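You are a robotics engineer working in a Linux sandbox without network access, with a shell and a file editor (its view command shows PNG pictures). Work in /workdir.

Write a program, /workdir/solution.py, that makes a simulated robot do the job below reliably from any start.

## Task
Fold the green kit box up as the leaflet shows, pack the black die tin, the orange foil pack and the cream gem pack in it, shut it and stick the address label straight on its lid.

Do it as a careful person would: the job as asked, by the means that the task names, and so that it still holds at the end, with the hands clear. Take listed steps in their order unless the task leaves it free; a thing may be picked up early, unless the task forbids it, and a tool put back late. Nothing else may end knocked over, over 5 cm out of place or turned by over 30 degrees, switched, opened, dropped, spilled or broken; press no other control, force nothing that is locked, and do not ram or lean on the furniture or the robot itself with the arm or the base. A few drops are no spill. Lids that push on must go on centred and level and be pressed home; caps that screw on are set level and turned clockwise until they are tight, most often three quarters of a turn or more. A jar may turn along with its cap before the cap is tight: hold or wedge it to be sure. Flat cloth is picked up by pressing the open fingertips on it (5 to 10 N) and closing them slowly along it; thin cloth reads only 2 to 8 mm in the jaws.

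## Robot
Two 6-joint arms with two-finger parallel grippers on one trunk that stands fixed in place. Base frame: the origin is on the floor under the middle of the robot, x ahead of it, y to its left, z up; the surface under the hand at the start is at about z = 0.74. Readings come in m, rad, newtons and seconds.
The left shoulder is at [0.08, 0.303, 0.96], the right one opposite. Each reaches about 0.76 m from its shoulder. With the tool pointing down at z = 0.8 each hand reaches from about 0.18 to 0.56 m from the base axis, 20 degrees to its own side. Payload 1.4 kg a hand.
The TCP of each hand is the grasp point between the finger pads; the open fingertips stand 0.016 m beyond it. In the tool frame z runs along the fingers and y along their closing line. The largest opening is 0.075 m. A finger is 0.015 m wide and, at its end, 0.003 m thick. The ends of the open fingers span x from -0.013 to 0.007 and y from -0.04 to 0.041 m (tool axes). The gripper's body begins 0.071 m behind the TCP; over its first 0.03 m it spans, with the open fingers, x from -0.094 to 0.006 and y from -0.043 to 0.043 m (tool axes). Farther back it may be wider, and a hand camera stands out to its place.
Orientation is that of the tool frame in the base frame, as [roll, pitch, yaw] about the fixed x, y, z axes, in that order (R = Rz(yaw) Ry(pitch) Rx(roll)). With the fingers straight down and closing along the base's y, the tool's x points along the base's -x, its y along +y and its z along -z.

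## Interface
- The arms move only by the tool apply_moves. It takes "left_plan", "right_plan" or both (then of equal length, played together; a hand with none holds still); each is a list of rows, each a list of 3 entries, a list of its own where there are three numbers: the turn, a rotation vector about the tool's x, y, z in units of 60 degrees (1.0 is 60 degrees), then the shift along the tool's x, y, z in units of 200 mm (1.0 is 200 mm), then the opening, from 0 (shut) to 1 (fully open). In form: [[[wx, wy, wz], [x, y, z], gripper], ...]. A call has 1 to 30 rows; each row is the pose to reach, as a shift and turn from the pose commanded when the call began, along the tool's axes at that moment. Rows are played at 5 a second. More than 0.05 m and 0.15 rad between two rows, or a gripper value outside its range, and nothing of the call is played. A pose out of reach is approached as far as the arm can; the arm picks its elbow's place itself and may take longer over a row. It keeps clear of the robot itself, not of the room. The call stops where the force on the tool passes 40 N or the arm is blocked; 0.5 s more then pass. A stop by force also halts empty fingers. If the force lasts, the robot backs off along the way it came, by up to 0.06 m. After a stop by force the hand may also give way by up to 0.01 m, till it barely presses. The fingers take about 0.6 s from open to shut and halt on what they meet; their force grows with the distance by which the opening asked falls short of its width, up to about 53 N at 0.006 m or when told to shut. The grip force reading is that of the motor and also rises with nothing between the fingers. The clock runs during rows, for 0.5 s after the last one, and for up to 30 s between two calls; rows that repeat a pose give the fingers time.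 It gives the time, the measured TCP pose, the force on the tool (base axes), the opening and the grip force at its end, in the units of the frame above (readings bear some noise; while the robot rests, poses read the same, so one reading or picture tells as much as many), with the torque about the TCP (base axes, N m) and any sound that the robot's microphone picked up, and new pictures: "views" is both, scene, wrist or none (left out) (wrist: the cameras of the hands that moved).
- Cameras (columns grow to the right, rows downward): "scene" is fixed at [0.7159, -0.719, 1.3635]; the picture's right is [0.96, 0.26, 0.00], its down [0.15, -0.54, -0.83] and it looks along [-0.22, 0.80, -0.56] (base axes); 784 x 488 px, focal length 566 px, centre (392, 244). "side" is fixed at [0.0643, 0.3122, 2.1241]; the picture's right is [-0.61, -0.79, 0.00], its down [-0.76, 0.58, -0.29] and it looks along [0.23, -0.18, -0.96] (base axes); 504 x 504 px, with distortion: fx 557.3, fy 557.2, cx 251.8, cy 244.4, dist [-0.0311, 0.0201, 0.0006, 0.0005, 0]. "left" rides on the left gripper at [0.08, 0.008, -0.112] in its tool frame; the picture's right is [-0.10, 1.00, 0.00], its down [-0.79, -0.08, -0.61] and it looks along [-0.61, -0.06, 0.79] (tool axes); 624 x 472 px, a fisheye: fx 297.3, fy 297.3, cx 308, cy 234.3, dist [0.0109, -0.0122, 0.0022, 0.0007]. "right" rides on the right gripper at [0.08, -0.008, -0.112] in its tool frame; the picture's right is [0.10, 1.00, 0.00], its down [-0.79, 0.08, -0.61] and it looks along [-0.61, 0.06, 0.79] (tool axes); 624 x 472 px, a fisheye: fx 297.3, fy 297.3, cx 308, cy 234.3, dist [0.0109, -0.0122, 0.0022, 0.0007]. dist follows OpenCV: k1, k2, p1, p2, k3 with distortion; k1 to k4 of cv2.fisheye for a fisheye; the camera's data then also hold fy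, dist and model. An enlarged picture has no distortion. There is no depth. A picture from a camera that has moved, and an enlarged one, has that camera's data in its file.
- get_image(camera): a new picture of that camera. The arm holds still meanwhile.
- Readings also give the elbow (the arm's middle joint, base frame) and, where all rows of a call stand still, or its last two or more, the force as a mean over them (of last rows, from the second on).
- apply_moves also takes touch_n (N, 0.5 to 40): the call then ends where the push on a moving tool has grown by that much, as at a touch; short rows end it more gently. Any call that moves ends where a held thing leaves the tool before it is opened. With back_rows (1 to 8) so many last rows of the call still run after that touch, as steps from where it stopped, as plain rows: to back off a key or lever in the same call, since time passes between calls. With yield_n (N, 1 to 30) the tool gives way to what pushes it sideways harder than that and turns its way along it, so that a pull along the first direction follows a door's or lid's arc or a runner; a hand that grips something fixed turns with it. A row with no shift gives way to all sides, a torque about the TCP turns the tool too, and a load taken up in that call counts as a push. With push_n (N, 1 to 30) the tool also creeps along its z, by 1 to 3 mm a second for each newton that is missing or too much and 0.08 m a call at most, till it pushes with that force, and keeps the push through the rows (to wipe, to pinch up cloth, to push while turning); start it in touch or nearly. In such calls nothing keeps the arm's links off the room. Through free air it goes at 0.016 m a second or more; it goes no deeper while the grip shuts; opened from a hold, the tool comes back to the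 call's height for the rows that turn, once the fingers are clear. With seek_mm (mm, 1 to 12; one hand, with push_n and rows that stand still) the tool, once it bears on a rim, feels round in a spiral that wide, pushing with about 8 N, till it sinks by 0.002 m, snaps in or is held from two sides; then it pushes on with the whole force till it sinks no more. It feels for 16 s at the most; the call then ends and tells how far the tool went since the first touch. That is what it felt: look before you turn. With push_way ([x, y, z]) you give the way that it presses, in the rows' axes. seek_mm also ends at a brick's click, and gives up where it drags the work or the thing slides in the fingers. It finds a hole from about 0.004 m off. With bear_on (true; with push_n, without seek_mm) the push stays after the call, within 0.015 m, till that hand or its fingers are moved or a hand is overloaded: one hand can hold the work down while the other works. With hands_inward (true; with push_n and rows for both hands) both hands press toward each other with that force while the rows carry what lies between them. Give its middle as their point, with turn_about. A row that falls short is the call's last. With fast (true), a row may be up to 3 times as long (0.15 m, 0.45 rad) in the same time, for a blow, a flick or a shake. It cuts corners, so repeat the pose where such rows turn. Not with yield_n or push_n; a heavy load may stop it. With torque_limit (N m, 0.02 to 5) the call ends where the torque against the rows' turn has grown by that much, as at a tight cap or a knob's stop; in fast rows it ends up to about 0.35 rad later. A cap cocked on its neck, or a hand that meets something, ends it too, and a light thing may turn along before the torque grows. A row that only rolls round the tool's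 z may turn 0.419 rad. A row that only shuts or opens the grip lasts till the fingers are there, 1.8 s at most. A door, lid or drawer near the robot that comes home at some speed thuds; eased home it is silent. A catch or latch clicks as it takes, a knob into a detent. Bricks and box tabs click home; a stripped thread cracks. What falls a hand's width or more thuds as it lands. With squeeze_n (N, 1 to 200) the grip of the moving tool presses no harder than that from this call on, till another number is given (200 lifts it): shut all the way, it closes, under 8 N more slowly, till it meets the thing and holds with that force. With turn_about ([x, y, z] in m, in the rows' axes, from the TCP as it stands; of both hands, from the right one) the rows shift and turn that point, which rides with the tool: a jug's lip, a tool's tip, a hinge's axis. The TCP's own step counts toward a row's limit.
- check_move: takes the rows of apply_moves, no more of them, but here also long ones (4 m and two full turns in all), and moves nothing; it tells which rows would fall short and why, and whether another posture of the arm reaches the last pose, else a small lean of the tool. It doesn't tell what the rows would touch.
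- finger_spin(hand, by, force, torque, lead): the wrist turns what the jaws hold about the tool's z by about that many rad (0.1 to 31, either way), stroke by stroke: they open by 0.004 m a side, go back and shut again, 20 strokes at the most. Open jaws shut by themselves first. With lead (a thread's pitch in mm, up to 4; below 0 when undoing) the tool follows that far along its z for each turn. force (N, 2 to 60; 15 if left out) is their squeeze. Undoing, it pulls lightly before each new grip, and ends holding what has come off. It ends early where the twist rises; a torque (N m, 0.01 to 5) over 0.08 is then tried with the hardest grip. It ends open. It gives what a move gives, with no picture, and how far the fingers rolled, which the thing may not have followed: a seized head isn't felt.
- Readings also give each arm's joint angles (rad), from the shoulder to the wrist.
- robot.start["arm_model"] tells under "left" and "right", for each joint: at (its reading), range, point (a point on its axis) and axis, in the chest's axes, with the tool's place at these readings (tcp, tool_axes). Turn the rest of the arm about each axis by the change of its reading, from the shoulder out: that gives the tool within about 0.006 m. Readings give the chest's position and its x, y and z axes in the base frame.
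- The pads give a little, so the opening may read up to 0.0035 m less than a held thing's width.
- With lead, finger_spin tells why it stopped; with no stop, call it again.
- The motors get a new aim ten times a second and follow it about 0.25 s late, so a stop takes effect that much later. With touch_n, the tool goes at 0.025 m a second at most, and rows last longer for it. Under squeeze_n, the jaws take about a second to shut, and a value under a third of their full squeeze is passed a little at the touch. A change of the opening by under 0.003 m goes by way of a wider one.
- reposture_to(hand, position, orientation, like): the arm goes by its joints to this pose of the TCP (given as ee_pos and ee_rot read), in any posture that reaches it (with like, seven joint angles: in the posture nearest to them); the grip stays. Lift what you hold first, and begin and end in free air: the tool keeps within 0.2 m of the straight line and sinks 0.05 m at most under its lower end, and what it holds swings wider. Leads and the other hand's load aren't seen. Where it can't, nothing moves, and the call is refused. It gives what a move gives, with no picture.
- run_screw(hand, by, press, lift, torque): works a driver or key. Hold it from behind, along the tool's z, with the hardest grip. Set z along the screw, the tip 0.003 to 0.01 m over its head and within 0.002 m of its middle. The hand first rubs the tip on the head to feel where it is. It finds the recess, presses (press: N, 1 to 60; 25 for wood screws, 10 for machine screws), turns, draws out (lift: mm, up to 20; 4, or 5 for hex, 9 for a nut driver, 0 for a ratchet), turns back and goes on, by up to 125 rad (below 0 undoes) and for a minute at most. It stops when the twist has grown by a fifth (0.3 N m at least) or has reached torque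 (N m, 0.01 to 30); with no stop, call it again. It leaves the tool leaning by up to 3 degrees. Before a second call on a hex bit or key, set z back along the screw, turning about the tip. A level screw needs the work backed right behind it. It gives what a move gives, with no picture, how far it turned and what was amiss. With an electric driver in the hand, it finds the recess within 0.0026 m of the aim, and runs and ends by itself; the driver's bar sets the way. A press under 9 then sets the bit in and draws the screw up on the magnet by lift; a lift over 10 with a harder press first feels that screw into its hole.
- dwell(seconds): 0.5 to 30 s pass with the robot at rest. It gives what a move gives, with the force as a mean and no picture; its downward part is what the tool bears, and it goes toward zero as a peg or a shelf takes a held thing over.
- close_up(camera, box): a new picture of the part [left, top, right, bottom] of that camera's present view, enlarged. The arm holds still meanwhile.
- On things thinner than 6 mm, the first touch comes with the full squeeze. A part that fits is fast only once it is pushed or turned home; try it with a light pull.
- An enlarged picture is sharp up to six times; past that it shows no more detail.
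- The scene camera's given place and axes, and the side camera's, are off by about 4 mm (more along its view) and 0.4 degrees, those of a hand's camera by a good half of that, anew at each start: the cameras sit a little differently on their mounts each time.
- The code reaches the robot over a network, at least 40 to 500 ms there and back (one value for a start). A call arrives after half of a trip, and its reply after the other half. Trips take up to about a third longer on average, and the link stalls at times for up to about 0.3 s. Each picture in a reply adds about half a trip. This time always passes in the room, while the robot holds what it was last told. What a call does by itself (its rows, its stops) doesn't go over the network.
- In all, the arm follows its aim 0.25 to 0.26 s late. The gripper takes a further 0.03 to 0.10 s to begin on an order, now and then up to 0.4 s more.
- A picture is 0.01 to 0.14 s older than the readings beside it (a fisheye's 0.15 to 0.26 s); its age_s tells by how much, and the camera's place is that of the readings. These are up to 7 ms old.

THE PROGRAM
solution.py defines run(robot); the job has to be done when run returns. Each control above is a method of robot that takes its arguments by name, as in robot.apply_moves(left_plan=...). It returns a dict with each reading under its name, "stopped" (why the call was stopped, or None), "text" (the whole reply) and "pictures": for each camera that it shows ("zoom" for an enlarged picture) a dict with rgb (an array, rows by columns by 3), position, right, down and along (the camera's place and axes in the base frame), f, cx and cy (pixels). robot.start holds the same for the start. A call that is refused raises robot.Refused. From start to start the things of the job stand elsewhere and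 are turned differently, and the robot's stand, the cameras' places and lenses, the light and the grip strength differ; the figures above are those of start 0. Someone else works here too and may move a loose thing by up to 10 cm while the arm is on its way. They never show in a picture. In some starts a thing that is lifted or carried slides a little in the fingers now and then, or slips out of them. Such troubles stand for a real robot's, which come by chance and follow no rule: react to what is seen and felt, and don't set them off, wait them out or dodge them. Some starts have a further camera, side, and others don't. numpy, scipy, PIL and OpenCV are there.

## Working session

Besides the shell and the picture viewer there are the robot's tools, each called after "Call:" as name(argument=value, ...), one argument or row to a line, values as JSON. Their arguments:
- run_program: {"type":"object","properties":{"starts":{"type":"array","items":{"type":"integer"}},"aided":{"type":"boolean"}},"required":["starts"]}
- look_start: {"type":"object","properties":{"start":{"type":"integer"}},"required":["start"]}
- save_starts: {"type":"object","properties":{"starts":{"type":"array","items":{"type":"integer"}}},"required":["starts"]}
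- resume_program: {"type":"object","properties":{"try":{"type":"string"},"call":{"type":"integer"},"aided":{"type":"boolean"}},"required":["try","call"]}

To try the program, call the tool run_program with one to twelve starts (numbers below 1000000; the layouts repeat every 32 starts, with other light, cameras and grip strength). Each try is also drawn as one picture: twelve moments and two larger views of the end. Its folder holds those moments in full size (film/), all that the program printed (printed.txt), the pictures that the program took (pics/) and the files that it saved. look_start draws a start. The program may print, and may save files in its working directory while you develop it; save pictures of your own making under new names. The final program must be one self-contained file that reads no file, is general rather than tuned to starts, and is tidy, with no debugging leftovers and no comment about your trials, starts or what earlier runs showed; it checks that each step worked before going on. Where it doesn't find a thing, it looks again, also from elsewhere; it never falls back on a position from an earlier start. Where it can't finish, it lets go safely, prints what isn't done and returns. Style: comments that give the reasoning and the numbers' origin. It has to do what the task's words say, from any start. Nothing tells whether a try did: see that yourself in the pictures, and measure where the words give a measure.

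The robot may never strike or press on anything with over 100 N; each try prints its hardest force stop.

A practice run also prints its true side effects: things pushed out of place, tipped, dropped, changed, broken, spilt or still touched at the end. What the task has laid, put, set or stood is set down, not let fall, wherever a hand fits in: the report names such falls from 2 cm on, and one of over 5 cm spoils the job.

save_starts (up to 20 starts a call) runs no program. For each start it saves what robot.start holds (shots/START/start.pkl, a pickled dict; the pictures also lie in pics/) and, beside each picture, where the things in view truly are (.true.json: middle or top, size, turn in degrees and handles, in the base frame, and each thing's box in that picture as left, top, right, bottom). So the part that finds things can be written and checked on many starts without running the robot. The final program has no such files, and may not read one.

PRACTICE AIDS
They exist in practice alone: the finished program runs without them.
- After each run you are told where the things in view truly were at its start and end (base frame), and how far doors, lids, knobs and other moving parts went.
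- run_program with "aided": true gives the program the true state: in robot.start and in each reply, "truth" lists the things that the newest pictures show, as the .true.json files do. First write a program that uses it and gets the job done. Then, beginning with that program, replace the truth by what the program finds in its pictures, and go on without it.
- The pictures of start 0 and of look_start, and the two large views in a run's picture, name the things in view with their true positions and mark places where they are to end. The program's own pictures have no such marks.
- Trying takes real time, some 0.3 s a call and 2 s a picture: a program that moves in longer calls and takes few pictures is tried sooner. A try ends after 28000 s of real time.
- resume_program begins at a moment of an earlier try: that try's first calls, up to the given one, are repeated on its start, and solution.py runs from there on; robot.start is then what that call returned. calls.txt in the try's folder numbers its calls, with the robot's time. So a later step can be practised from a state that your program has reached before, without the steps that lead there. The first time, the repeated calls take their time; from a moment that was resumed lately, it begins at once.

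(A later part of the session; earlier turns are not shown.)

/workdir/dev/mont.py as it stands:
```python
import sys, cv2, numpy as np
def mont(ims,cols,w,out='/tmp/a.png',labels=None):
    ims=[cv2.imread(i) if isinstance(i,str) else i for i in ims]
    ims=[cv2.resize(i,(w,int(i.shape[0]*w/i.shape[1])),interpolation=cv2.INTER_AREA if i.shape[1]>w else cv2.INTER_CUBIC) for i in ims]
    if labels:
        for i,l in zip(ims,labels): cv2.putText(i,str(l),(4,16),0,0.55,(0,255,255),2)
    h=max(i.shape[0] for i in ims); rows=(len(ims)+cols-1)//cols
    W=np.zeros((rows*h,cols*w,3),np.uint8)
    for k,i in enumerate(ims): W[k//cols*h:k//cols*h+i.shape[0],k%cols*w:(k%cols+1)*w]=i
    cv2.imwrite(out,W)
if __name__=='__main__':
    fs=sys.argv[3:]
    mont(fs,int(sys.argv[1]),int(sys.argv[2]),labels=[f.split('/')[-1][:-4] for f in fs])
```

View /tmp/a.png

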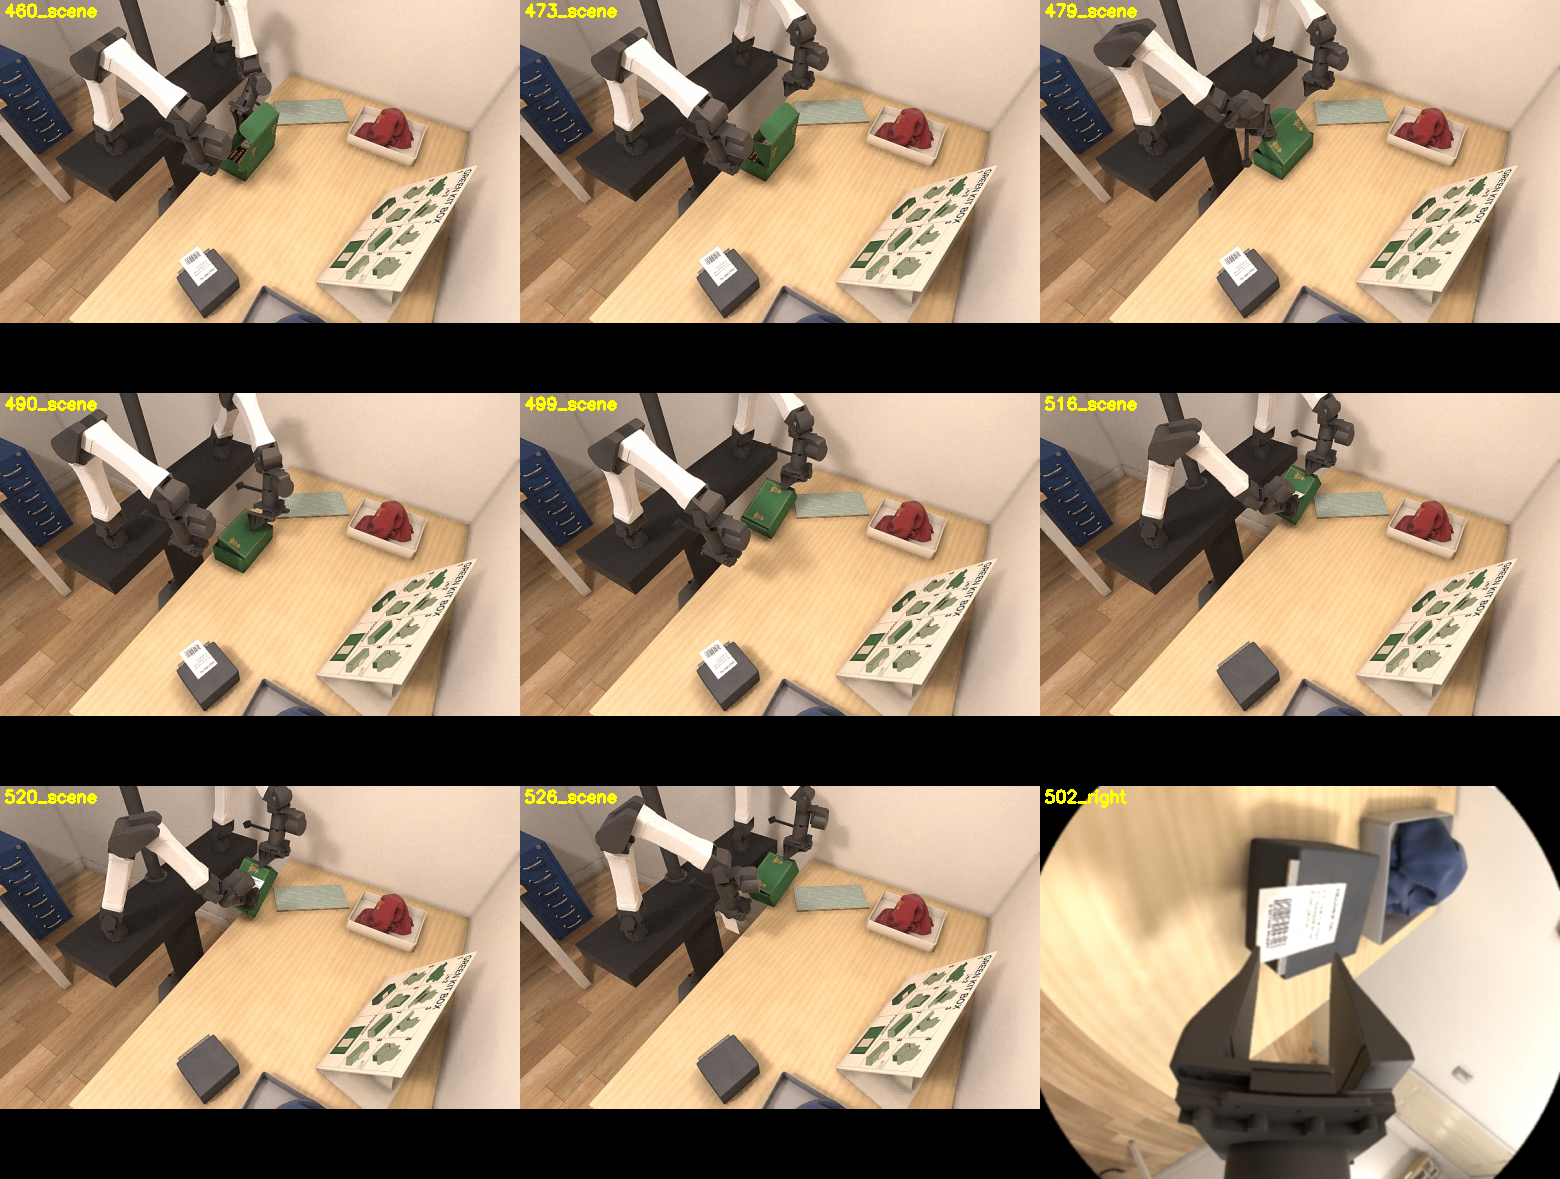

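```bash
cd /workdir; P=runs/102_start31/pics; python dev/mont.py 3 1800 $P/405_left.png $P/410_left.png $P/415_left.png $P/397_left.png $P/378_left.png $P/455_left.png; cat src/3_see.py | sed -n 110,426p
```

```text
        """The colours at a two-dimensional array of points."""
        column, row = (part.astype(np.float32) for part in self.pixels(points))
        return cv2.remap(self.image, column, row, cv2.INTER_LINEAR, borderMode=cv2.BORDER_REPLICATE)

    def sees(self, points):
        """Which points lie in the picture with no part of the robot before them."""
        column, row = self.pixels(points)
        height, width = self.lens['rgb'].shape[:2]
        rays, distance = unit(points - self.eye), norm(points - self.eye)
        # A fisheye's corners are black from 62 degrees off its axis.
        free = ((column > 3) & (column < width - 4) & (row > 3) & (row < height - 4)
                & (rays @ self.camera[:3, 2] > cos(60)))
        for centre, radius in zip(self.balls[0] - self.eye, self.balls[1]):
            if norm(centre) > radius + 25:  # leaves out the camera's own housing
                along = np.clip(rays @ centre, 0, distance)
                free &= centre @ centre - along * (2 * (rays @ centre) - along) > radius ** 2
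        return free


class Sheet:
    """A thing made of flat panels joined by creases, where it stands and how it is folded.

    Each panel is given as its parent, a point on its crease, the way from the crease out
    over the panel, and its outline, all as they lie when the sheet is flat. A pack is a sheet
    of one thick panel. Around it lies any colour but its own, unless around tells which.
    """

    def __init__(self, panels, thickness, has_colour, around=None):
        self.panels, self.thickness = panels, thickness
        self.has_colour, self.around = has_colour, around
        self.names = list(panels)
        self.place, self.angles = np.eye(4), dict.fromkeys(self.names[1:], 0.)
        self.outlines = [np.array(panel[3], float) for panel in panels.values()]
        self.corner = np.vstack(self.outlines).min(0) - 3
        size = (np.vstack(self.outlines).max(0) + 5 - self.corner).astype(int)
        self.owner = np.full(size[::-1], -1, np.int32)  # the panel at each mm of the flat sheet
        self.moves = np.eye(len(panels), dtype=bool)  # which panels ride on which crease
        rim = []
        for i, (outline, (parent, *_)) in enumerate(zip(self.outlines, panels.values())):
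            cv2.fillPoly(self.owner, [np.round(outline - self.corner).astype(np.int32)], i)
            if parent:
                self.moves[:, i] |= self.moves[:, self.names.index(parent)]
            way = np.sign(cv2.contourArea(outline.astype(np.float32), True))
            for a, b in zip(outline, np.roll(outline, -1, 0)):
                along, count = unit(b - a), int(norm(b - a) / 5)
                rim += [(i, *(a + (b - a) * (k + 0.5) / count), way * along[1], -way * along[0])
                        for k in range(count)]
        self.rim = np.array(rim)  # a point every 5 mm: its panel, its place and its way outward
        cells = np.round(self.rim[:, 1:3] + 1.9 * self.rim[:, 3:] - self.corner).astype(int)
        own, beside = self.rim[:, 0].astype(int), self.owner[cells[:, 1], cells[:, 0]]
        self.is_cut = (beside < 0) | ~(self.moves | self.moves.T)[own, beside]  # or else a crease

    def is_outside(self, colours):
        return self.around(colours) if self.around else ~self.has_colour(colours)

    def is_inside(self, colours):
        return self.has_colour(colours) & ~self.is_outside(colours)

    def folded(self, angles):
        """For each panel, the pose that takes its flat points to where these angles put them."""
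        frames = {}
        for name, (parent, crease, out, _) in self.panels.items():
            turn = np.array([out[1], -out[0], 0, 0, 0, 0.]) * angles.get(name, 0)
            hinge = np.r_[crease, self.thickness / 2]
            frames[name] = frames.get(parent, np.eye(4)) @ twist(turn, hinge)
        return frames

    def frames(self):
        return self.place @ np.array(list(self.folded(self.angles).values()))

    def overlap(self, centres, radii):
        """How deep any of these balls reaches over the rim of any panel."""
        frames = self.frames()[self.rim[:, 0].astype(int), :3]
        points = np.einsum('nij,nj->ni', frames[:, :, :2], self.rim[:, 1:3]) + frames[:, :, 3]
        return (radii - norm(points[:, None] - centres)).max()

    def cast(self, frames, eye, points):
        """For the ray through each point: the first panel met, or -1, and how far off that is."""
        rays = unit(points - eye)
        first, nearest = np.full(len(rays), -1), np.full(len(rays), 1e6)
        for i, frame in enumerate(frames):
            start, ways = carry(inverse(frame), eye), rays @ frame[:3, :3]
            far = (self.thickness / 2 - start[2]) / np.where(abs(ways[:, 2]) > 1e-6, ways[:, 2], 1e-6)
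            cells = np.clip(start[:2] + ways[:, :2] * far[:, None] - self.corner + 0.5,
                            0, np.array(self.owner.shape[::-1]) - 1).astype(int)
            met = (self.owner[cells[:, 1], cells[:, 0]] == i) & (far > 0) & (far < nearest)
            first[met], nearest[met] = i, far[met]
        return first, nearest

    def edges(self, view, cover=None, only=None):
        """The points of the panels' rims that should show as edges in a view.

        Gives each one's panel, its place, the way across it as the camera sees it, the size
        of a pixel there, whether more of the sheet lies beyond it, and whether the cut lies before it.
        """
        frames = self.frames()
        chosen = slice(None) if only is None else only[self.rim[:, 0].astype(int)]
        rim = self.rim[chosen]
        panel = rim[:, 0].astype(int)
        axes = frames[panel, :3]
        flat = np.c_[rim[:, 1:3], np.full(len(panel), self.thickness / 2), np.ones(len(panel))]
        middle = np.einsum('nij,nj->ni', axes, flat)
        out, up = np.einsum('nij,nj->ni', axes[:, :, :2], rim[:, 3:]), axes[:, :, 2]
        distance = norm(middle - view.eye)
        across = unit(np.cross(np.cross(up, out), middle - view.eye))
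        across *= np.sign((across * out).sum(1))[:, None]
        # Of a thick rim's two edges the outer one bounds what is seen.
        points = middle + up * (np.sign((across * up).sum(1)) * self.thickness / 2)[:, None]
        pixel = distance / view.lens['f']
        aside = across * 3 * pixel[:, None]
        met, far = self.cast(frames, view.eye, np.vstack([middle - out, middle - aside, points + aside]))
        (_, inside, outside), (before, _, beyond) = met.reshape(3, -1), far.reshape(3, -1)
        # Between two panels an edge shows only if they face different ways or stand apart.
        normals = frames[:, :3, 2]
        behind = view.eye + unit(points + aside - view.eye) * beyond[:, None] - middle
        shows = ((outside < 0) | ((normals[inside] * normals[outside]).sum(1) < cos(35))
                 | (abs((behind * up).sum(1)) > 8))
        # From 2 pixels on, the cut of the card shows as a brown band. Before more card its outer
        # side is the clear one, before the table its inner side.
        banded = (self.is_cut[chosen] & (self.has_colour is is_card)
                  & (((view.eye - middle) * out).sum(1) > 0)
                  & (self.thickness * abs((across * up).sum(1)) > 2.2 * pixel))
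        points = np.where((banded & (outside < 0))[:, None], 2 * middle - points, points)
        banded &= outside >= 0
        shows = (shows & (inside >= 0) | banded) & (before > distance - 6) & view.sees(points)
        if cover:
            shows &= cover.cast(cover.frames(), view.eye, points)[1] > distance - 6
        return [part[shows] for part in (panel, points, across, pixel, outside >= 0, banded)]

    def match(self, view, reach, cover=None, only=None):
        """Search up to reach pixels across each edge; give the edges with how far off each is."""
        panel, points, across, pixel, inner, banded = self.edges(view, cover, only)
        if not len(panel):
            return panel, points, across, pixel, np.zeros(0)
        offsets = np.arange(-reach - 3, reach + 4)
        colours = view.colours(points[:, None] + (across * pixel[:, None])[:, None] * offsets[:, None])
        own = ~self.is_outside(colours)
        slope = norm(colours[:, 2:] - colours[:, :-2])
        before, peak, after = slope[:, 1:-3], slope[:, 2:-2], slope[:, 3:-1]
        contrast = peak / (norm(colours[:, 3:-3]) + 20)
        fits = (np.where(banded[:, None], ~own[:, 1:-5], own[:, :-6]) & (own[:, 6:] == inner[:, None])
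                & (peak >= before) & (peak > after) & (contrast > 0.07))
        worth = fits * np.minimum(contrast, 0.5) * np.exp(-(offsets[3:-3] / reach) ** 2)
        best = (np.arange(len(panel)), worth.argmax(1))
        fraction = (before - after)[best] / np.minimum(2 * (before - 2 * peak + after)[best], -1e-6)
        return panel, points, across, pixel, np.where(fits[best], best[1] - reach + fraction, np.nan)

    def fit(self, views, place_doubt, angle_doubts=None, reaches=(12, 8, 5, 3, 2), cover=None, only=None):
        """Move the sheet, its creases and the cameras till its edges lie on the pictures' edges.

        Each may go about as far as its doubt, the sheet's being turns and shifts in its own axes.
        Gives the share of the edges that were found, their number, and the covariance left.
        """
        creases = list(angle_doubts or {})
        doubts = np.r_[place_doubt, [angle_doubts[c] for c in creases], *(v.doubt for v in views)]
        prior, moved = np.diag(1 / np.maximum(doubts, 1e-3) ** 2), np.zeros(len(doubts))
        for reach in reaches:
            frames, slopes, misses, expected = self.frames(), [], [], 0
            for k, view in enumerate(views):
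                found = self.match(view, reach, cover, only)
                expected += len(found[0])
                panel, points, across, pixel, miss = (part[np.isfinite(found[4])] for part in found)

                def effect(centre):
                    turn = np.radians(np.cross(points - centre, across))
                    return np.c_[turn, across] / pixel[:, None]

                slope = np.zeros((len(miss), len(doubts)))
                slope[:, :6] = effect(self.place[:3, 3]) @ np.kron(np.eye(2), self.place[:3, :3])
                for j, name in enumerate(creases):
                    i, (_, crease, out, _) = self.names.index(name), self.panels[name]
                    turn = effect(carry(frames[i], np.r_[crease, self.thickness / 2]))[:, :3]
                    slope[:, 6 + j] = self.moves[i, panel] * (turn @ frames[i, :3, :2] @ (out[1], -out[0]))
                first = 6 + len(creases) + 6 * k
                slope[:, first:first + 6] = -effect(view.eye)
                slopes.append(slope)
                misses.append(miss)
            slope, miss, step = np.vstack(slopes), np.concatenate(misses), np.zeros(len(doubts))
            for scale in (1, 0.5, 0.3, 0.3):
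                # Far-off matches count less and less. A point counts as good to 1.5 pixels,
                # since neighbours err together.
                weight = 1 / (1 + ((miss - slope @ step) / (scale * reach)) ** 2) ** 2 / 1.5 ** 2
                covariance = np.linalg.inv(slope.T * weight @ slope + prior)
                step = covariance @ (slope.T * weight @ miss - prior @ moved)
            moved += step
            self.place = self.place @ twist(step[:6])
            for name, change in zip(creases, step[6:]):
                self.angles[name] += change
            for view, change in zip(views, step[6 + len(creases):].reshape(-1, 6)):
                view.camera = twist(change, view.eye) @ view.camera
        count = int((abs(miss - slope @ step) < 1.5).sum())
        return count / max(expected, 1), count, covariance

    def scan(self, views, choices, only):
        """Take that choice of crease angles at which most edges of the given panels are found.

        The first choice is the expected one, and each 7 degrees from it cost one point of an edge.
        """
        scores = []
        for choice in choices:
            self.angles.update(choice)
            misses = np.concatenate([self.match(view, 7, only=only)[4] for view in views])
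            surprise = sum(abs(choice[name] - choices[0][name]) for name in choice) / 7
            scores.append(np.nan_to_num(0.7 - abs(misses) / 10, nan=-0.5).sum() - surprise)
        self.angles.update(choices[int(np.argmax(scores))])

    def outline(self, views, choices, centre, radius):
        """Take that choice of crease angles at which the silhouette best covers the sheet's colour.

        It is coarser than a scan of edges, but does not depend on how many edges show.
        """
        steps, evidence = np.arange(-radius, radius, 5), []
        for view in views:
            across = unit(np.cross(Z, centre - view.eye))
            upward = unit(np.cross(across, centre - view.eye))
            points = centre + grid(steps, steps)[..., :2] @ [across, upward]
            seen = view.sees(view.eye + 3 * (points - view.eye))
            evidence.append((view.eye, points[seen], self.has_colour(view.colours(points))[seen] - 0.5))
        scores = []
        for choice in choices:
            self.angles.update(choice)
            frames = self.frames()
            scores.append(sum(own[self.cast(frames, eye, points)[0] >= 0].sum()
                              for eye, points, own in evidence))
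        self.angles.update(choices[int(np.argmax(scores))])

    def riding(self, creases):
        """Which panels move with any of these creases."""
        return self.moves[[self.names.index(name) for name in creases]].any(0)

    def search(self, views, radius, turns, cell):
        """Put the sheet where its silhouette best covers its colour, within a radius and turns.

        The pictures are laid on the plane that the sheet stands on, where a shift of the sheet
        is nearly a shift of its silhouette. Gives the match, 1 for a perfect one.
        """
        centre, start = self.place[:3, 3].copy(), self.place
        half = int(norm(np.vstack(self.outlines)).max() / cell) + 8
        steps = np.arange(-half - radius // cell, half + radius // cell + 1) * cell
        ground = grid(centre[0] + steps, centre[1] + steps, centre[2])
        maps = [[view.sees(ground) * (test(view.colours(ground)) - np.float32(0.5))
                 for test in (self.is_inside, self.is_outside)] for view in views]
        best = (-np.inf, start)
        for turn in turns:
            self.place, score = twist(np.r_[Z * turn, 0, 0, 0], centre) @ start, 0
            for view, evidence in zip(views, maps):
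                shape = np.zeros((2 * half + 1,) * 2, np.uint8)
                for frame, outline in zip(self.frames(), self.outlines):
                    corners = carry(frame, [(*p, z) for p in outline for z in (0, self.thickness)])
                    height = view.eye[2] - centre[2]
                    stretch = height / np.maximum(view.eye[2] - corners[:, 2:], height / 3)
                    cells = ((view.eye + (corners - view.eye) * stretch - centre) / cell + half)[:, 1::-1]
                    cv2.fillConvexPoly(shape, cv2.convexHull(np.round(cells).astype(np.int32)), 1)
                ring = cv2.dilate(shape, np.ones((9, 9), np.uint8)) - shape
                for part, test in zip((shape, ring), evidence):
                    covered = cv2.matchTemplate(test, part.astype(np.float32), cv2.TM_CCORR)
                    score = score + covered / part.sum()
            _, top, _, (column, row) = cv2.minMaxLoc(score)
            if top > best[0]:
                best = (top, pose(place=(steps[row + half], steps[column + half], 0)) @ self.place)
        self.place = best[1]
        return best[0] / len(views)


def mirrored(half):
    return half + [(-x, y) for x, y in half[::-1]]


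def slab(length, width, thickness, *colours):
    outline = mirrored([(length / 2, -width / 2), (length / 2, width / 2)])
    return Sheet({'slab': (None, (0, 0), Y, outline)}, thickness, *colours)


def address_label():
    """90 by 60 mm, with y toward the end that is peeled last. It bends in thirds."""
    return Sheet({name: (parent, (0, y), Y, mirrored([(30, y), (30, y + 30)])) for name, parent, y in (
        ('held', None, -45), ('middle', 'held', -15), ('free', 'middle', 15))}, 0.2, is_label)


def sided(side, name):
    return ('right ' if side > 0 else 'left ') + name


def side_wall(side, *angles):
    return dict(zip((sided(side, name) for name in ('outer wall', 'wall top', 'inner wall')), angles))


def kit_box():
    """The blank, measured from enlarged pictures of it. Its card is 3 mm thick."""
    panels = {
        'floor': (None, (0, 0), Y, mirrored([(98.4, -61.5), (98.4, 61.5)])),
        'front wall': ('floor', (0, -61.5), -Y, mirrored(
            [(0.1, -120.4), (7.4, -123.5), (10.5, -130.9), (95, -130.9), (95, -61.5)])),
        'back wall': ('floor', (0, 61.5), Y, mirrored([(95, 61.5), (95, 128.5), (88, 130.5)])),
        'lid': ('back wall', (0, 130.5), Y, mirrored([(86.8, 130.5), (86.8, 250.2)])),
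        'flap': ('lid', (0, 250.2), Y, mirrored(
            [(82.1, 250.2), (82.2, 292.1), (78.6, 302.5), (71.4, 308.8), (62.7, 312)]))}
    right = {
        'front ear': ('front wall', 95, [(95, -128.9), (127.9, -126.6), (152.6, -112.9),
                                         (152.5, -69), (149, -65), (95, -65)]),
        'back ear': ('back wall', 95, [(95, 65), (149, 65), (152.4, 69), (152.3, 112.1),
                                       (127.3, 125.7), (95, 128.5)]),
        'outer wall': ('floor', 98.4, [(98.4, -61.5), (105, -63.2), (167.4, -62.8),
                                       (167.4, 62.6), (105, 62.8), (98.4, 61.5)]),
        'wall top': ('outer wall', 167.4, [(167.4, -59), (174.1, -58.6), (174.1, 58.4), (167.4, 58.8)]),
        'inner wall': ('wall top', 174.1, [
            (174.1, -58.6), (241.2, -55.7), (241.2, -42), (245, -41), (245, -23), (241.2, -22),
            (241.2, 22), (245, 23), (245, 41), (241.2, 42), (241.2, 55.7), (174.1, 58.4)]),
        'wing': ('lid', 86.8, [(86.8, 130.5), (99.7, 135.8), (110.9, 141.4), (123.5, 152),
                               (135.9, 167), (146.8, 183.7), (146.8, 221.8), (86.8, 243)])}
    for side in (1, -1):
        for name, (parent, crease, outline) in right.items():
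            panels[sided(side, name)] = (parent if parent in panels else sided(side, parent),
                                         (side * crease, 0), side * X, [(side * x, y) for x, y in outline])
    return Sheet(panels, 3, is_card)
```

View /tmp/a.png

```text
read_image /tmp/a.png failed: ret.returncode=1, ret.stderr=b'convert: the picture is 5400x2722 pixels; each side may be at most 4096\n'
```

```bash
cd /workdir; P=runs/102_start31/pics; python dev/mont.py 3 560 $P/405_left.png $P/410_left.png $P/415_left.png $P/397_left.png $P/378_left.png $P/455_left.png
```

```text
(no output)
```

View /tmp/a.png

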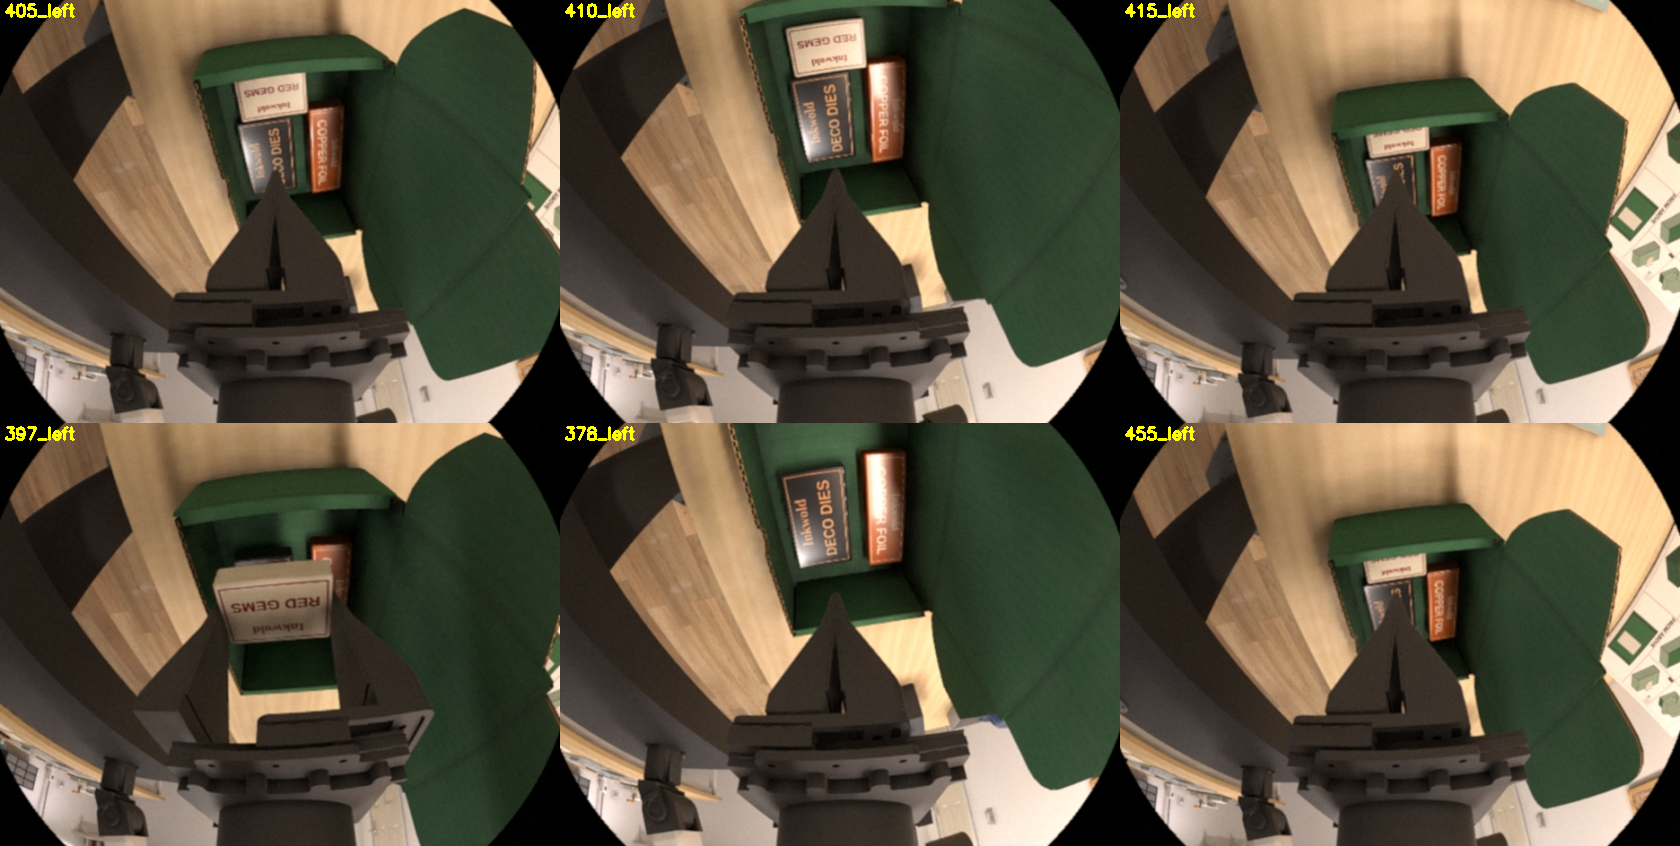

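```bash
cd /workdir; P=runs/102_start25/pics; ls $P | grep -E '^(4[789]|50).*png' | tr '\n' ' '; python dev/mont.py 3 600 $P/488_left.png $P/489_right.png $P/497_left.png $P/498_right.png $P/477_left.png $P/478_right.png; sed -n 470,500p runs/102_start25/calls.txt | tr '\n' ';'; cat src/2_arm.py
```

```text
471_left.png 472_right.png 473_scene.png 477_left.png 478_right.png 479_scene.png 488_left.png 489_right.png 490_scene.png 497_left.png 498_right.png 499_scene.png 502_right.png 505_right.png 508_right.png 470 844.0 s apply_moves;471 848.3 s apply_moves;472 849.9 s apply_moves;473 851.2 s dwell;474 851.5 s get_image;475 852.0 s get_image;476 853.9 s apply_moves;477 855.2 s dwell;478 855.6 s get_image;479 856.1 s get_image;480 858.1 s apply_moves;481 861.6 s apply_moves;482 862.9 s dwell;483 863.2 s get_image;484 863.7 s get_image;485 864.2 s get_image;486 869.1 s apply_moves;487 870.4 s dwell;488 870.8 s get_image;489 874.6 s apply_moves;490 875.9 s dwell;491 876.3 s get_image;492 878.5 s apply_moves;493 879.9 s dwell;494 880.2 s get_image;495 882.4 s apply_moves;496 883.7 s dwell;497 884.0 s get_image;498 885.9 s apply_moves;499 887.2 s dwell;500 887.6 s get_image;# ---------------------------------------------------------------------------- the arms

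# The links as robot.start["arm_model"] gives them, with the upper arm upright, the forearm
# level and the fingers down: the step from each joint to the next, and the next one's axis.
LINKS = [((0, 0, 0), Z), ((20, 0, 220), Y), ((0, 0, 264), Y),
         ((245, 0, 60), Y), ((0, 0, -74), X), ((0, 0, 0), Z)]
WRIST = np.array([-44, 0, -166.3])  # where the last two axes meet, in the tool frame
FLANGE = inverse(pose(np.diag([-1., 1, -1]), WRIST))
# The joints' ranges from that posture, less 2 degrees so that no row ends at a stop.
LOWEST = np.array([-140, -86, -86, -176, -86, -116])
HIGHEST = np.array([140, 116, 83, -4, 86, 116])
# N mm a degree, measured by pressing on the table. The wrist is the soft part: a fingertip
# gives way sideways by 3.5 mm a newton.
STIFFNESS = np.radians([370, 370, 370, 19, 16, 12]) * 1000
TIP = (0, 0, 16)  # the end of the shut fingers, in the tool frame
PALM = (6, 0, -64)  # the edge of the rack between the fingers' roots
JAWS = 75  # the largest opening

# Balls that cover a hand, as x, y, z and radius in the tool frame. They tell what the robot
# hides in a picture. A finger's y counts from its pad.
FINGER_BALLS = np.array([(0, 1, 10, 9), (-7, 3, -3, 15), (-14, 6, -19, 22),
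                         (-9, 15, -46, 25), (-42, 12, -44, 22), (-72, 12, -58, 22)], float)
BODY_BALLS = np.array([(-16, 26, -80, 27), (-16, -26, -80, 27), (-70, 26, -80, 30),
                       (-70, -26, -80, 30), (-44, 0, -120, 42), (-44, 0, -170, 48),
                       (20, 0, -128, 17), (52, 0, -128, 17), (94, 0, -126, 32)], float)

# What separates an arm's readings from the truth, and how large each part may be expected to
# be: the joints' zeros, their sag per N m, their play, the turn and shift of the arm's foot
# and those of its camera's mount (the last from the task's "good half" of 0.4 deg and 4 mm).
ZEROS, SAG, PLAY, FOOT, MOUNT = (slice(i, i + 6) for i in range(0, 30, 6))
ERROR_SIZES = np.repeat([2, 2, 0.3, 0.3, 0.3, 0.3, 0.4, 4, 0.2, 2], 3)


def camera_pose(picture):
    axes = np.array([picture[axis] for axis in ('right', 'down', 'along')]).T
    return pose(rotation(rotation_vector(axes)), np.array(picture['position']) * 1000 - Z * TABLE)


class Goal:
    """A true tool pose with an opening, and the force that a point of the tool is to exert."""

    def __init__(self, tool, width=None, force=(0, 0, 0), point=TIP):
        self.tool, self.width = tool, width
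        self.force, self.point = np.array(force, float), np.array(point, float)

    def but(self, **changes):
        return Goal(**{**vars(self), **changes})

    def shifted(self, shift):
        return self.but(tool=pose(place=shift) @ self.tool)

    def backed(self, distance):
        return self.shifted(-self.tool[:3, 2] * distance)

    def toward(self, other, part):
        step = difference(self.tool, other.tool) * part
        share = part if self.force.any() and other.force.any() else float(other.force.any())
        return Goal(self.tool @ twist(step), self.width + (other.width - self.width) * part,
                    self.force + (other.force - self.force) * part,
                    self.point + (other.point - self.point) * share)


class Arm:
    """One arm: its kinematics, its errors, its last readings and what it was last told."""

    def __init__(self, name, reply):
        self.name = name
        self.side = 1 if name == 'right' else -1  # its side along the box's x
        self.foot = np.array([60, -300 * self.side, 0.])
        self.errors = np.zeros(len(ERROR_SIZES))
        self.read(reply)
        self.mount = inverse(self.reading) @ camera_pose(reply['pictures'][name])
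        self.settle()

    def read(self, reply):
        roll, pitch, yaw = np.degrees(reply[self.name + '_ee_rot'])
        self.reading = pose(rotation(Z * yaw) @ rotation(Y * pitch) @ rotation(X * roll),
                            np.array(reply[self.name + '_ee_pos']) * 1000 - Z * TABLE)
        self.width = reply[self.name + '_width'] * 1000
        self.force = np.array(reply[self.name + '_wrist_force'])

    def settle(self):
        """At the start and after a stop the robot's command is about where the tool stands."""
        width = self.goal.width if hasattr(self, 'goal') else min(self.width, JAWS)
        self.command, self.goal, self.synced = self.reading, Goal(self.tool, width), False

    @property
    def tool(self):
        return self.truth(self.reading)

    def chain(self, joints):
        """The tool's pose, and each joint's place and axis."""
        turn, place, places, axes = np.eye(3), self.foot, [], []
        for (step, axis), angle in zip(LINKS, joints):
            place = place + turn @ step
            places.append(place)
            axes.append(turn @ axis)
            turn = turn @ rotation(axis * angle)
        return pose(turn, place) @ FLANGE, np.array(places), np.array(axes)

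    def joints(self, tool):
        """The joint angles for a tool pose, and by how much it is out of reach (0 if not)."""
        wrist = carry(tool, WRIST) - self.foot
        swing = atan(wrist[1], wrist[0])
        fingers = rotation(-Z * swing) @ tool[:3, 2]
        pitch, yaw = atan(-fingers[0], -fingers[2]), np.degrees(np.arcsin(fingers[1].clip(-1, 1)))
        (out, _, up), (_, _, upper), (ahead, _, crank), (_, _, drop) = (s for s, _ in LINKS[1:5])
        x = np.hypot(*wrist[:2]) - out - drop * sin(pitch)
        z = wrist[2] - up - drop * cos(pitch)
        fore = np.hypot(ahead, crank)
        span = (x * x + z * z - upper ** 2 - fore ** 2) / (2 * upper * fore)
        bend = np.degrees(np.arccos(np.clip(span, -1, 1)))
        shoulder = atan(x, z) - atan(fore * sin(bend), upper + fore * cos(bend))
        elbow = bend - atan(ahead, crank)
        hand = rotation(Z * swing) @ rotation(Y * pitch) @ rotation(X * yaw)
        roll = yaw_of(hand.T @ tool[:3, :3] @ FLANGE[:3, :3].T)
        joints = np.array([swing, shoulder, elbow, pitch - shoulder - elbow, yaw, roll])
        excess = np.maximum(0, np.maximum(LOWEST - joints, joints - HIGHEST)).sum()
        # Near full stretch the tool ends centimetres off its command, and with the fourth joint
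        # near its stop that begins sooner.
        return joints, excess + 100 * max(0, span - 0.92) + max(0, min(joints[3] + 11, -elbow - 36))

    def posture(self, reading):
        """The joint angles at a reading, and the torques of the arm's own weight in N m."""
        joints = self.joints(reading)[0]
        tool, places, axes = self.chain(joints)
        # Rough masses of a light arm, each with the last joint that carries it. The fitted
        # sag takes up their scale.
        masses = [((places[1] + places[2]) / 2, 0.6, 1), (places[2], 0.6, 1),
                  ((places[2] + places[3]) / 2, 0.5, 2), (places[3], 0.45, 2),
                  (places[4], 0.8, 3), (carry(tool, (-30, 0, -90)), 0.6, 5)]
        torques = np.zeros(6)
        for place, mass, last in masses:
            lever = place - places
            turning = axes[:, 1] * lever[:, 0] - axes[:, 0] * lever[:, 1]
            torques[:last + 1] += 0.00981 * mass * turning[:last + 1]
        return joints, torques

    def bent(self, posture, errors):
        """The true tool pose in a posture."""
        joints, torques = posture
        joints = (joints + errors[ZEROS] + errors[SAG] * torques
                  + errors[PLAY] * np.tanh(torques / 0.1))
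        return twist(errors[FOOT], self.foot + Z * 180) @ self.chain(joints)[0]

    def truth(self, reading):
        return self.bent(self.posture(reading), self.errors)

    def reading_for(self, tool):
        """What the arm reads when its tool truly has this pose."""
        reading = tool
        for _ in range(3):
            posture = self.posture(reading)
            reading = tool @ inverse(self.bent(posture, self.errors)) @ self.chain(posture[0])[0]
        return reading

    def reaches(self, *goals, spare=0):
        """Whether these goals are in reach, with so many degrees to spare in each joint."""
        postures = (self.joints(self.reading_for(goal.tool)) for goal in goals)
        return all(excess == 0 and np.minimum(joints - LOWEST, HIGHEST - joints).min() >= spare
                   for joints, excess in postures)

    def between(self, start, end, part):
        """A goal on the way. The last joint cannot turn right round, so wide turns go by the joints."""
        goal = start.toward(end, part)
        first, last = self.joints(start.tool)[0], self.joints(end.tool)[0]
        if abs(first[5] - last[5]) > 120 and part < 1:
            goal.tool[:3, :3] = self.chain(first + (last - first) * part)[0][:3, :3]
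        return goal

    def command_for(self, goal):
        """The pose to command for a goal: corrected, within reach, and set off by its force."""
        reading = self.reading_for(goal.tool)
        point = carry(reading, goal.point)
        joints, excess = self.joints(reading)
        # At the edge of its reach the tool leans about its working point, by 25 degrees at most.
        across = rotation(Z * joints[0]) @ Y
        for _ in range(25):
            if excess == 0:
                break
            leans = [twist(np.r_[way * axis, 0, 0, 0], point) @ reading
                     for axis in (across, Z) for way in (1, -1)]
            reading = min(leans, key=lambda lean: self.joints(lean)[1])
            joints, excess = self.joints(reading)
        if excess:
            raise Blocked(f'the {self.name} arm does not reach {point.round()}')
        # The joints are springs: a force comes from commanding each one past its place.
        _, places, axes = self.chain(joints)
        torques = (axes * np.cross(point - places, goal.force)).sum(1)
        return self.chain(np.clip(joints + torques / STIFFNESS, LOWEST - 1, HIGHEST + 1))[0]

    def balls(self, goal=None):
        """Centres and radii of balls that cover the arm, as it stands or at a goal."""
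        tool, width = (goal.tool, goal.width) if goal else (self.tool, self.width)
        finger = FINGER_BALLS + (0, width / 2, 0, 0)
        hand = np.vstack([finger, finger * (1, -1, 1, 1), BODY_BALLS])
        _, places, axes = self.chain(self.joints(self.reading_for(tool))[0])
        links = [places[i] + (places[i + 1] - places[i]) * part
                 for i in (1, 2) for part in np.linspace(0, 1, 6)]
        links = np.array(links + [places[4] + axes[4] * 66])  # and the wrist's motor
        return (np.vstack([carry(tool, hand[:, :3]), links]),
                np.r_[hand[:, 3], np.full(len(links), 55)])


class Rig:
    """Both arms, moved together through goals in true poses."""

    def __init__(self, robot):
        self.robot = robot
        self.left, self.right = Arm('left', robot.start), Arm('right', robot.start)
        self.arms = (self.left, self.right)
        self.scene_error = np.eye(4)
        self.clicks, self.still = 0, True
        self.carriers = {'left': self.left, 'right': self.right, 'scene': None}
        self.gains = {camera: View(robot.start['pictures'][camera], self, arm, 1).cast()
                      for camera, arm in self.carriers.items()}

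    def other(self, arm):
        return self.left if arm is self.right else self.right

    def call(self, control, **arguments):
        reply = getattr(self.robot, control)(**arguments)
        self.still = control == 'dwell'
        for arm in self.arms:
            arm.read(reply)
        heard = re.search(r'heard:(.*)', reply['text'])
        self.clicks += heard[1].count('click') if heard else 0
        return reply

    def wait(self, seconds):
        self.call('dwell', seconds=seconds)

    def rows(self, paths, step):
        """Cut paths into rows that the robot takes: for each its leg, goals and commands."""
        goals = {arm: arm.goal for arm in paths}
        rows = [(0, goals, {arm: arm.command for arm in paths})]
        for leg in range(max(map(len, paths.values()))):
            ends = {arm: path[min(leg, len(path) - 1)] for arm, path in paths.items()}
            ends = {arm: end if end.width is not None else end.but(width=goals[arm].width)
                    for arm, end in ends.items()}
            gaps = [difference(goals[arm].tool, ends[arm].tool) for arm in paths]
            count = max(max(norm(gap[3:]) / step, norm(gap[:3]) / 7.5) for gap in gaps)
            parts = list(np.linspace(0, 1, max(1, int(np.ceil(count - 1e-6))) + 1)[1:])
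            done = 0
            while parts:
                between = {arm: arm.between(goals[arm], ends[arm], parts[0]) for arm in paths}
                commands = {arm: arm.command_for(between[arm]) for arm in paths}
                gaps = [difference(rows[-1][2][arm], commands[arm]) for arm in paths]
                # A row may span 50 mm and 8.6 degrees; a change of force counts toward that.
                if all(norm(gap[3:]) < 49 and norm(gap[:3]) < 8.5 for gap in gaps):
                    rows.append((leg, between, commands))
                    done = parts.pop(0)
                elif parts[0] - done > 1e-3:
                    parts.insert(0, (done + parts[0]) / 2)
                else:
                    raise Blocked('a path leaves the reach of its arm')
            goals = ends
        return rows[1:]

    def play(self, rows, options):
        """Play rows; if the robot stops, give the reason and the leg that it was on."""
        for first in range(0, len(rows), 30):
            batch, plans = rows[first:first + 30], {}
            for _, goals, commands in batch:
                for arm, command in commands.items():
                    step = difference(arm.command, command)
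                    plans.setdefault(arm.name + '_plan', []).append(
                        [(step[:3] / 60).tolist(), (step[3:] / 200).tolist(),
                         float(np.clip(goals[arm].width / JAWS, 0, 1))])
            reply = self.call('apply_moves', **plans, **options)
            # A row at which the robot would meet itself ends the call just as a stop does.
            short = re.search(r'\w+ hand out of reach.*', reply['text'])
            stop = reply['stopped'] or short and short[0]
            row = re.search(r'row (\d+)', stop or '')
            leg, goals, commands = batch[min(int(row[1]), len(batch)) - 1 if row else -1]
            for arm in commands:
                arm.goal, arm.command = goals[arm], commands[arm]
            if stop:
                for arm in self.arms:
                    arm.settle()
                return stop, leg
        return None, None

    def go(self, paths, step=40, rest=0, carrying=False, **options):
        """Move arms along their lists of goals, by step mm a row, then rest for some rows."""
        holding = {arm: [arm.goal] for arm in self.arms if arm not in paths}
        for _ in range(4):
            rows = self.rows(paths, step)
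            stop, leg = self.play(rows + rows[-1:] * rest, options)
            if stop is None:
                return
            if 'left the tool' not in stop:
                break
            if carrying:
                raise Dropped(stop)
            # Card that slides out of the jaws also ends a call. Go on from there, and renew
            # the push of the other hand, which any stop takes away.
            paths = {**{arm: path[min(leg, len(path) - 1):] for arm, path in paths.items()},
                     **holding}
        raise Blocked(stop)

    def sync(self, arm):
        """In free air, command a pose outright, since rows only count from the last command."""
        if arm.synced:
            return
        matrix, place = arm.command[:3, :3], (arm.command[:3, 3] + Z * TABLE) / 1000
        angles = [atan(matrix[2, 1], matrix[2, 2]), -np.degrees(np.arcsin(matrix[2, 0])),
                  yaw_of(matrix)]
        try:
            reply = self.call('reposture_to', hand=arm.name, position=place.tolist(),
                              orientation=np.radians(angles).tolist())
        except self.robot.Refused:
            return
        arm.synced = not reply['stopped']

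    def view(self, camera):
        if not self.still:  # a picture is older than its readings, so let the arms come to rest
            self.wait(0.5)
        picture = self.robot.get_image(camera=camera)['pictures'][camera]
        arm = self.carriers[camera]
        if arm:  # a picture comes without readings, but its camera's place is one
            arm.reading = camera_pose(picture) @ inverse(arm.mount)
        return View(picture, self, arm, self.gains[camera])
```

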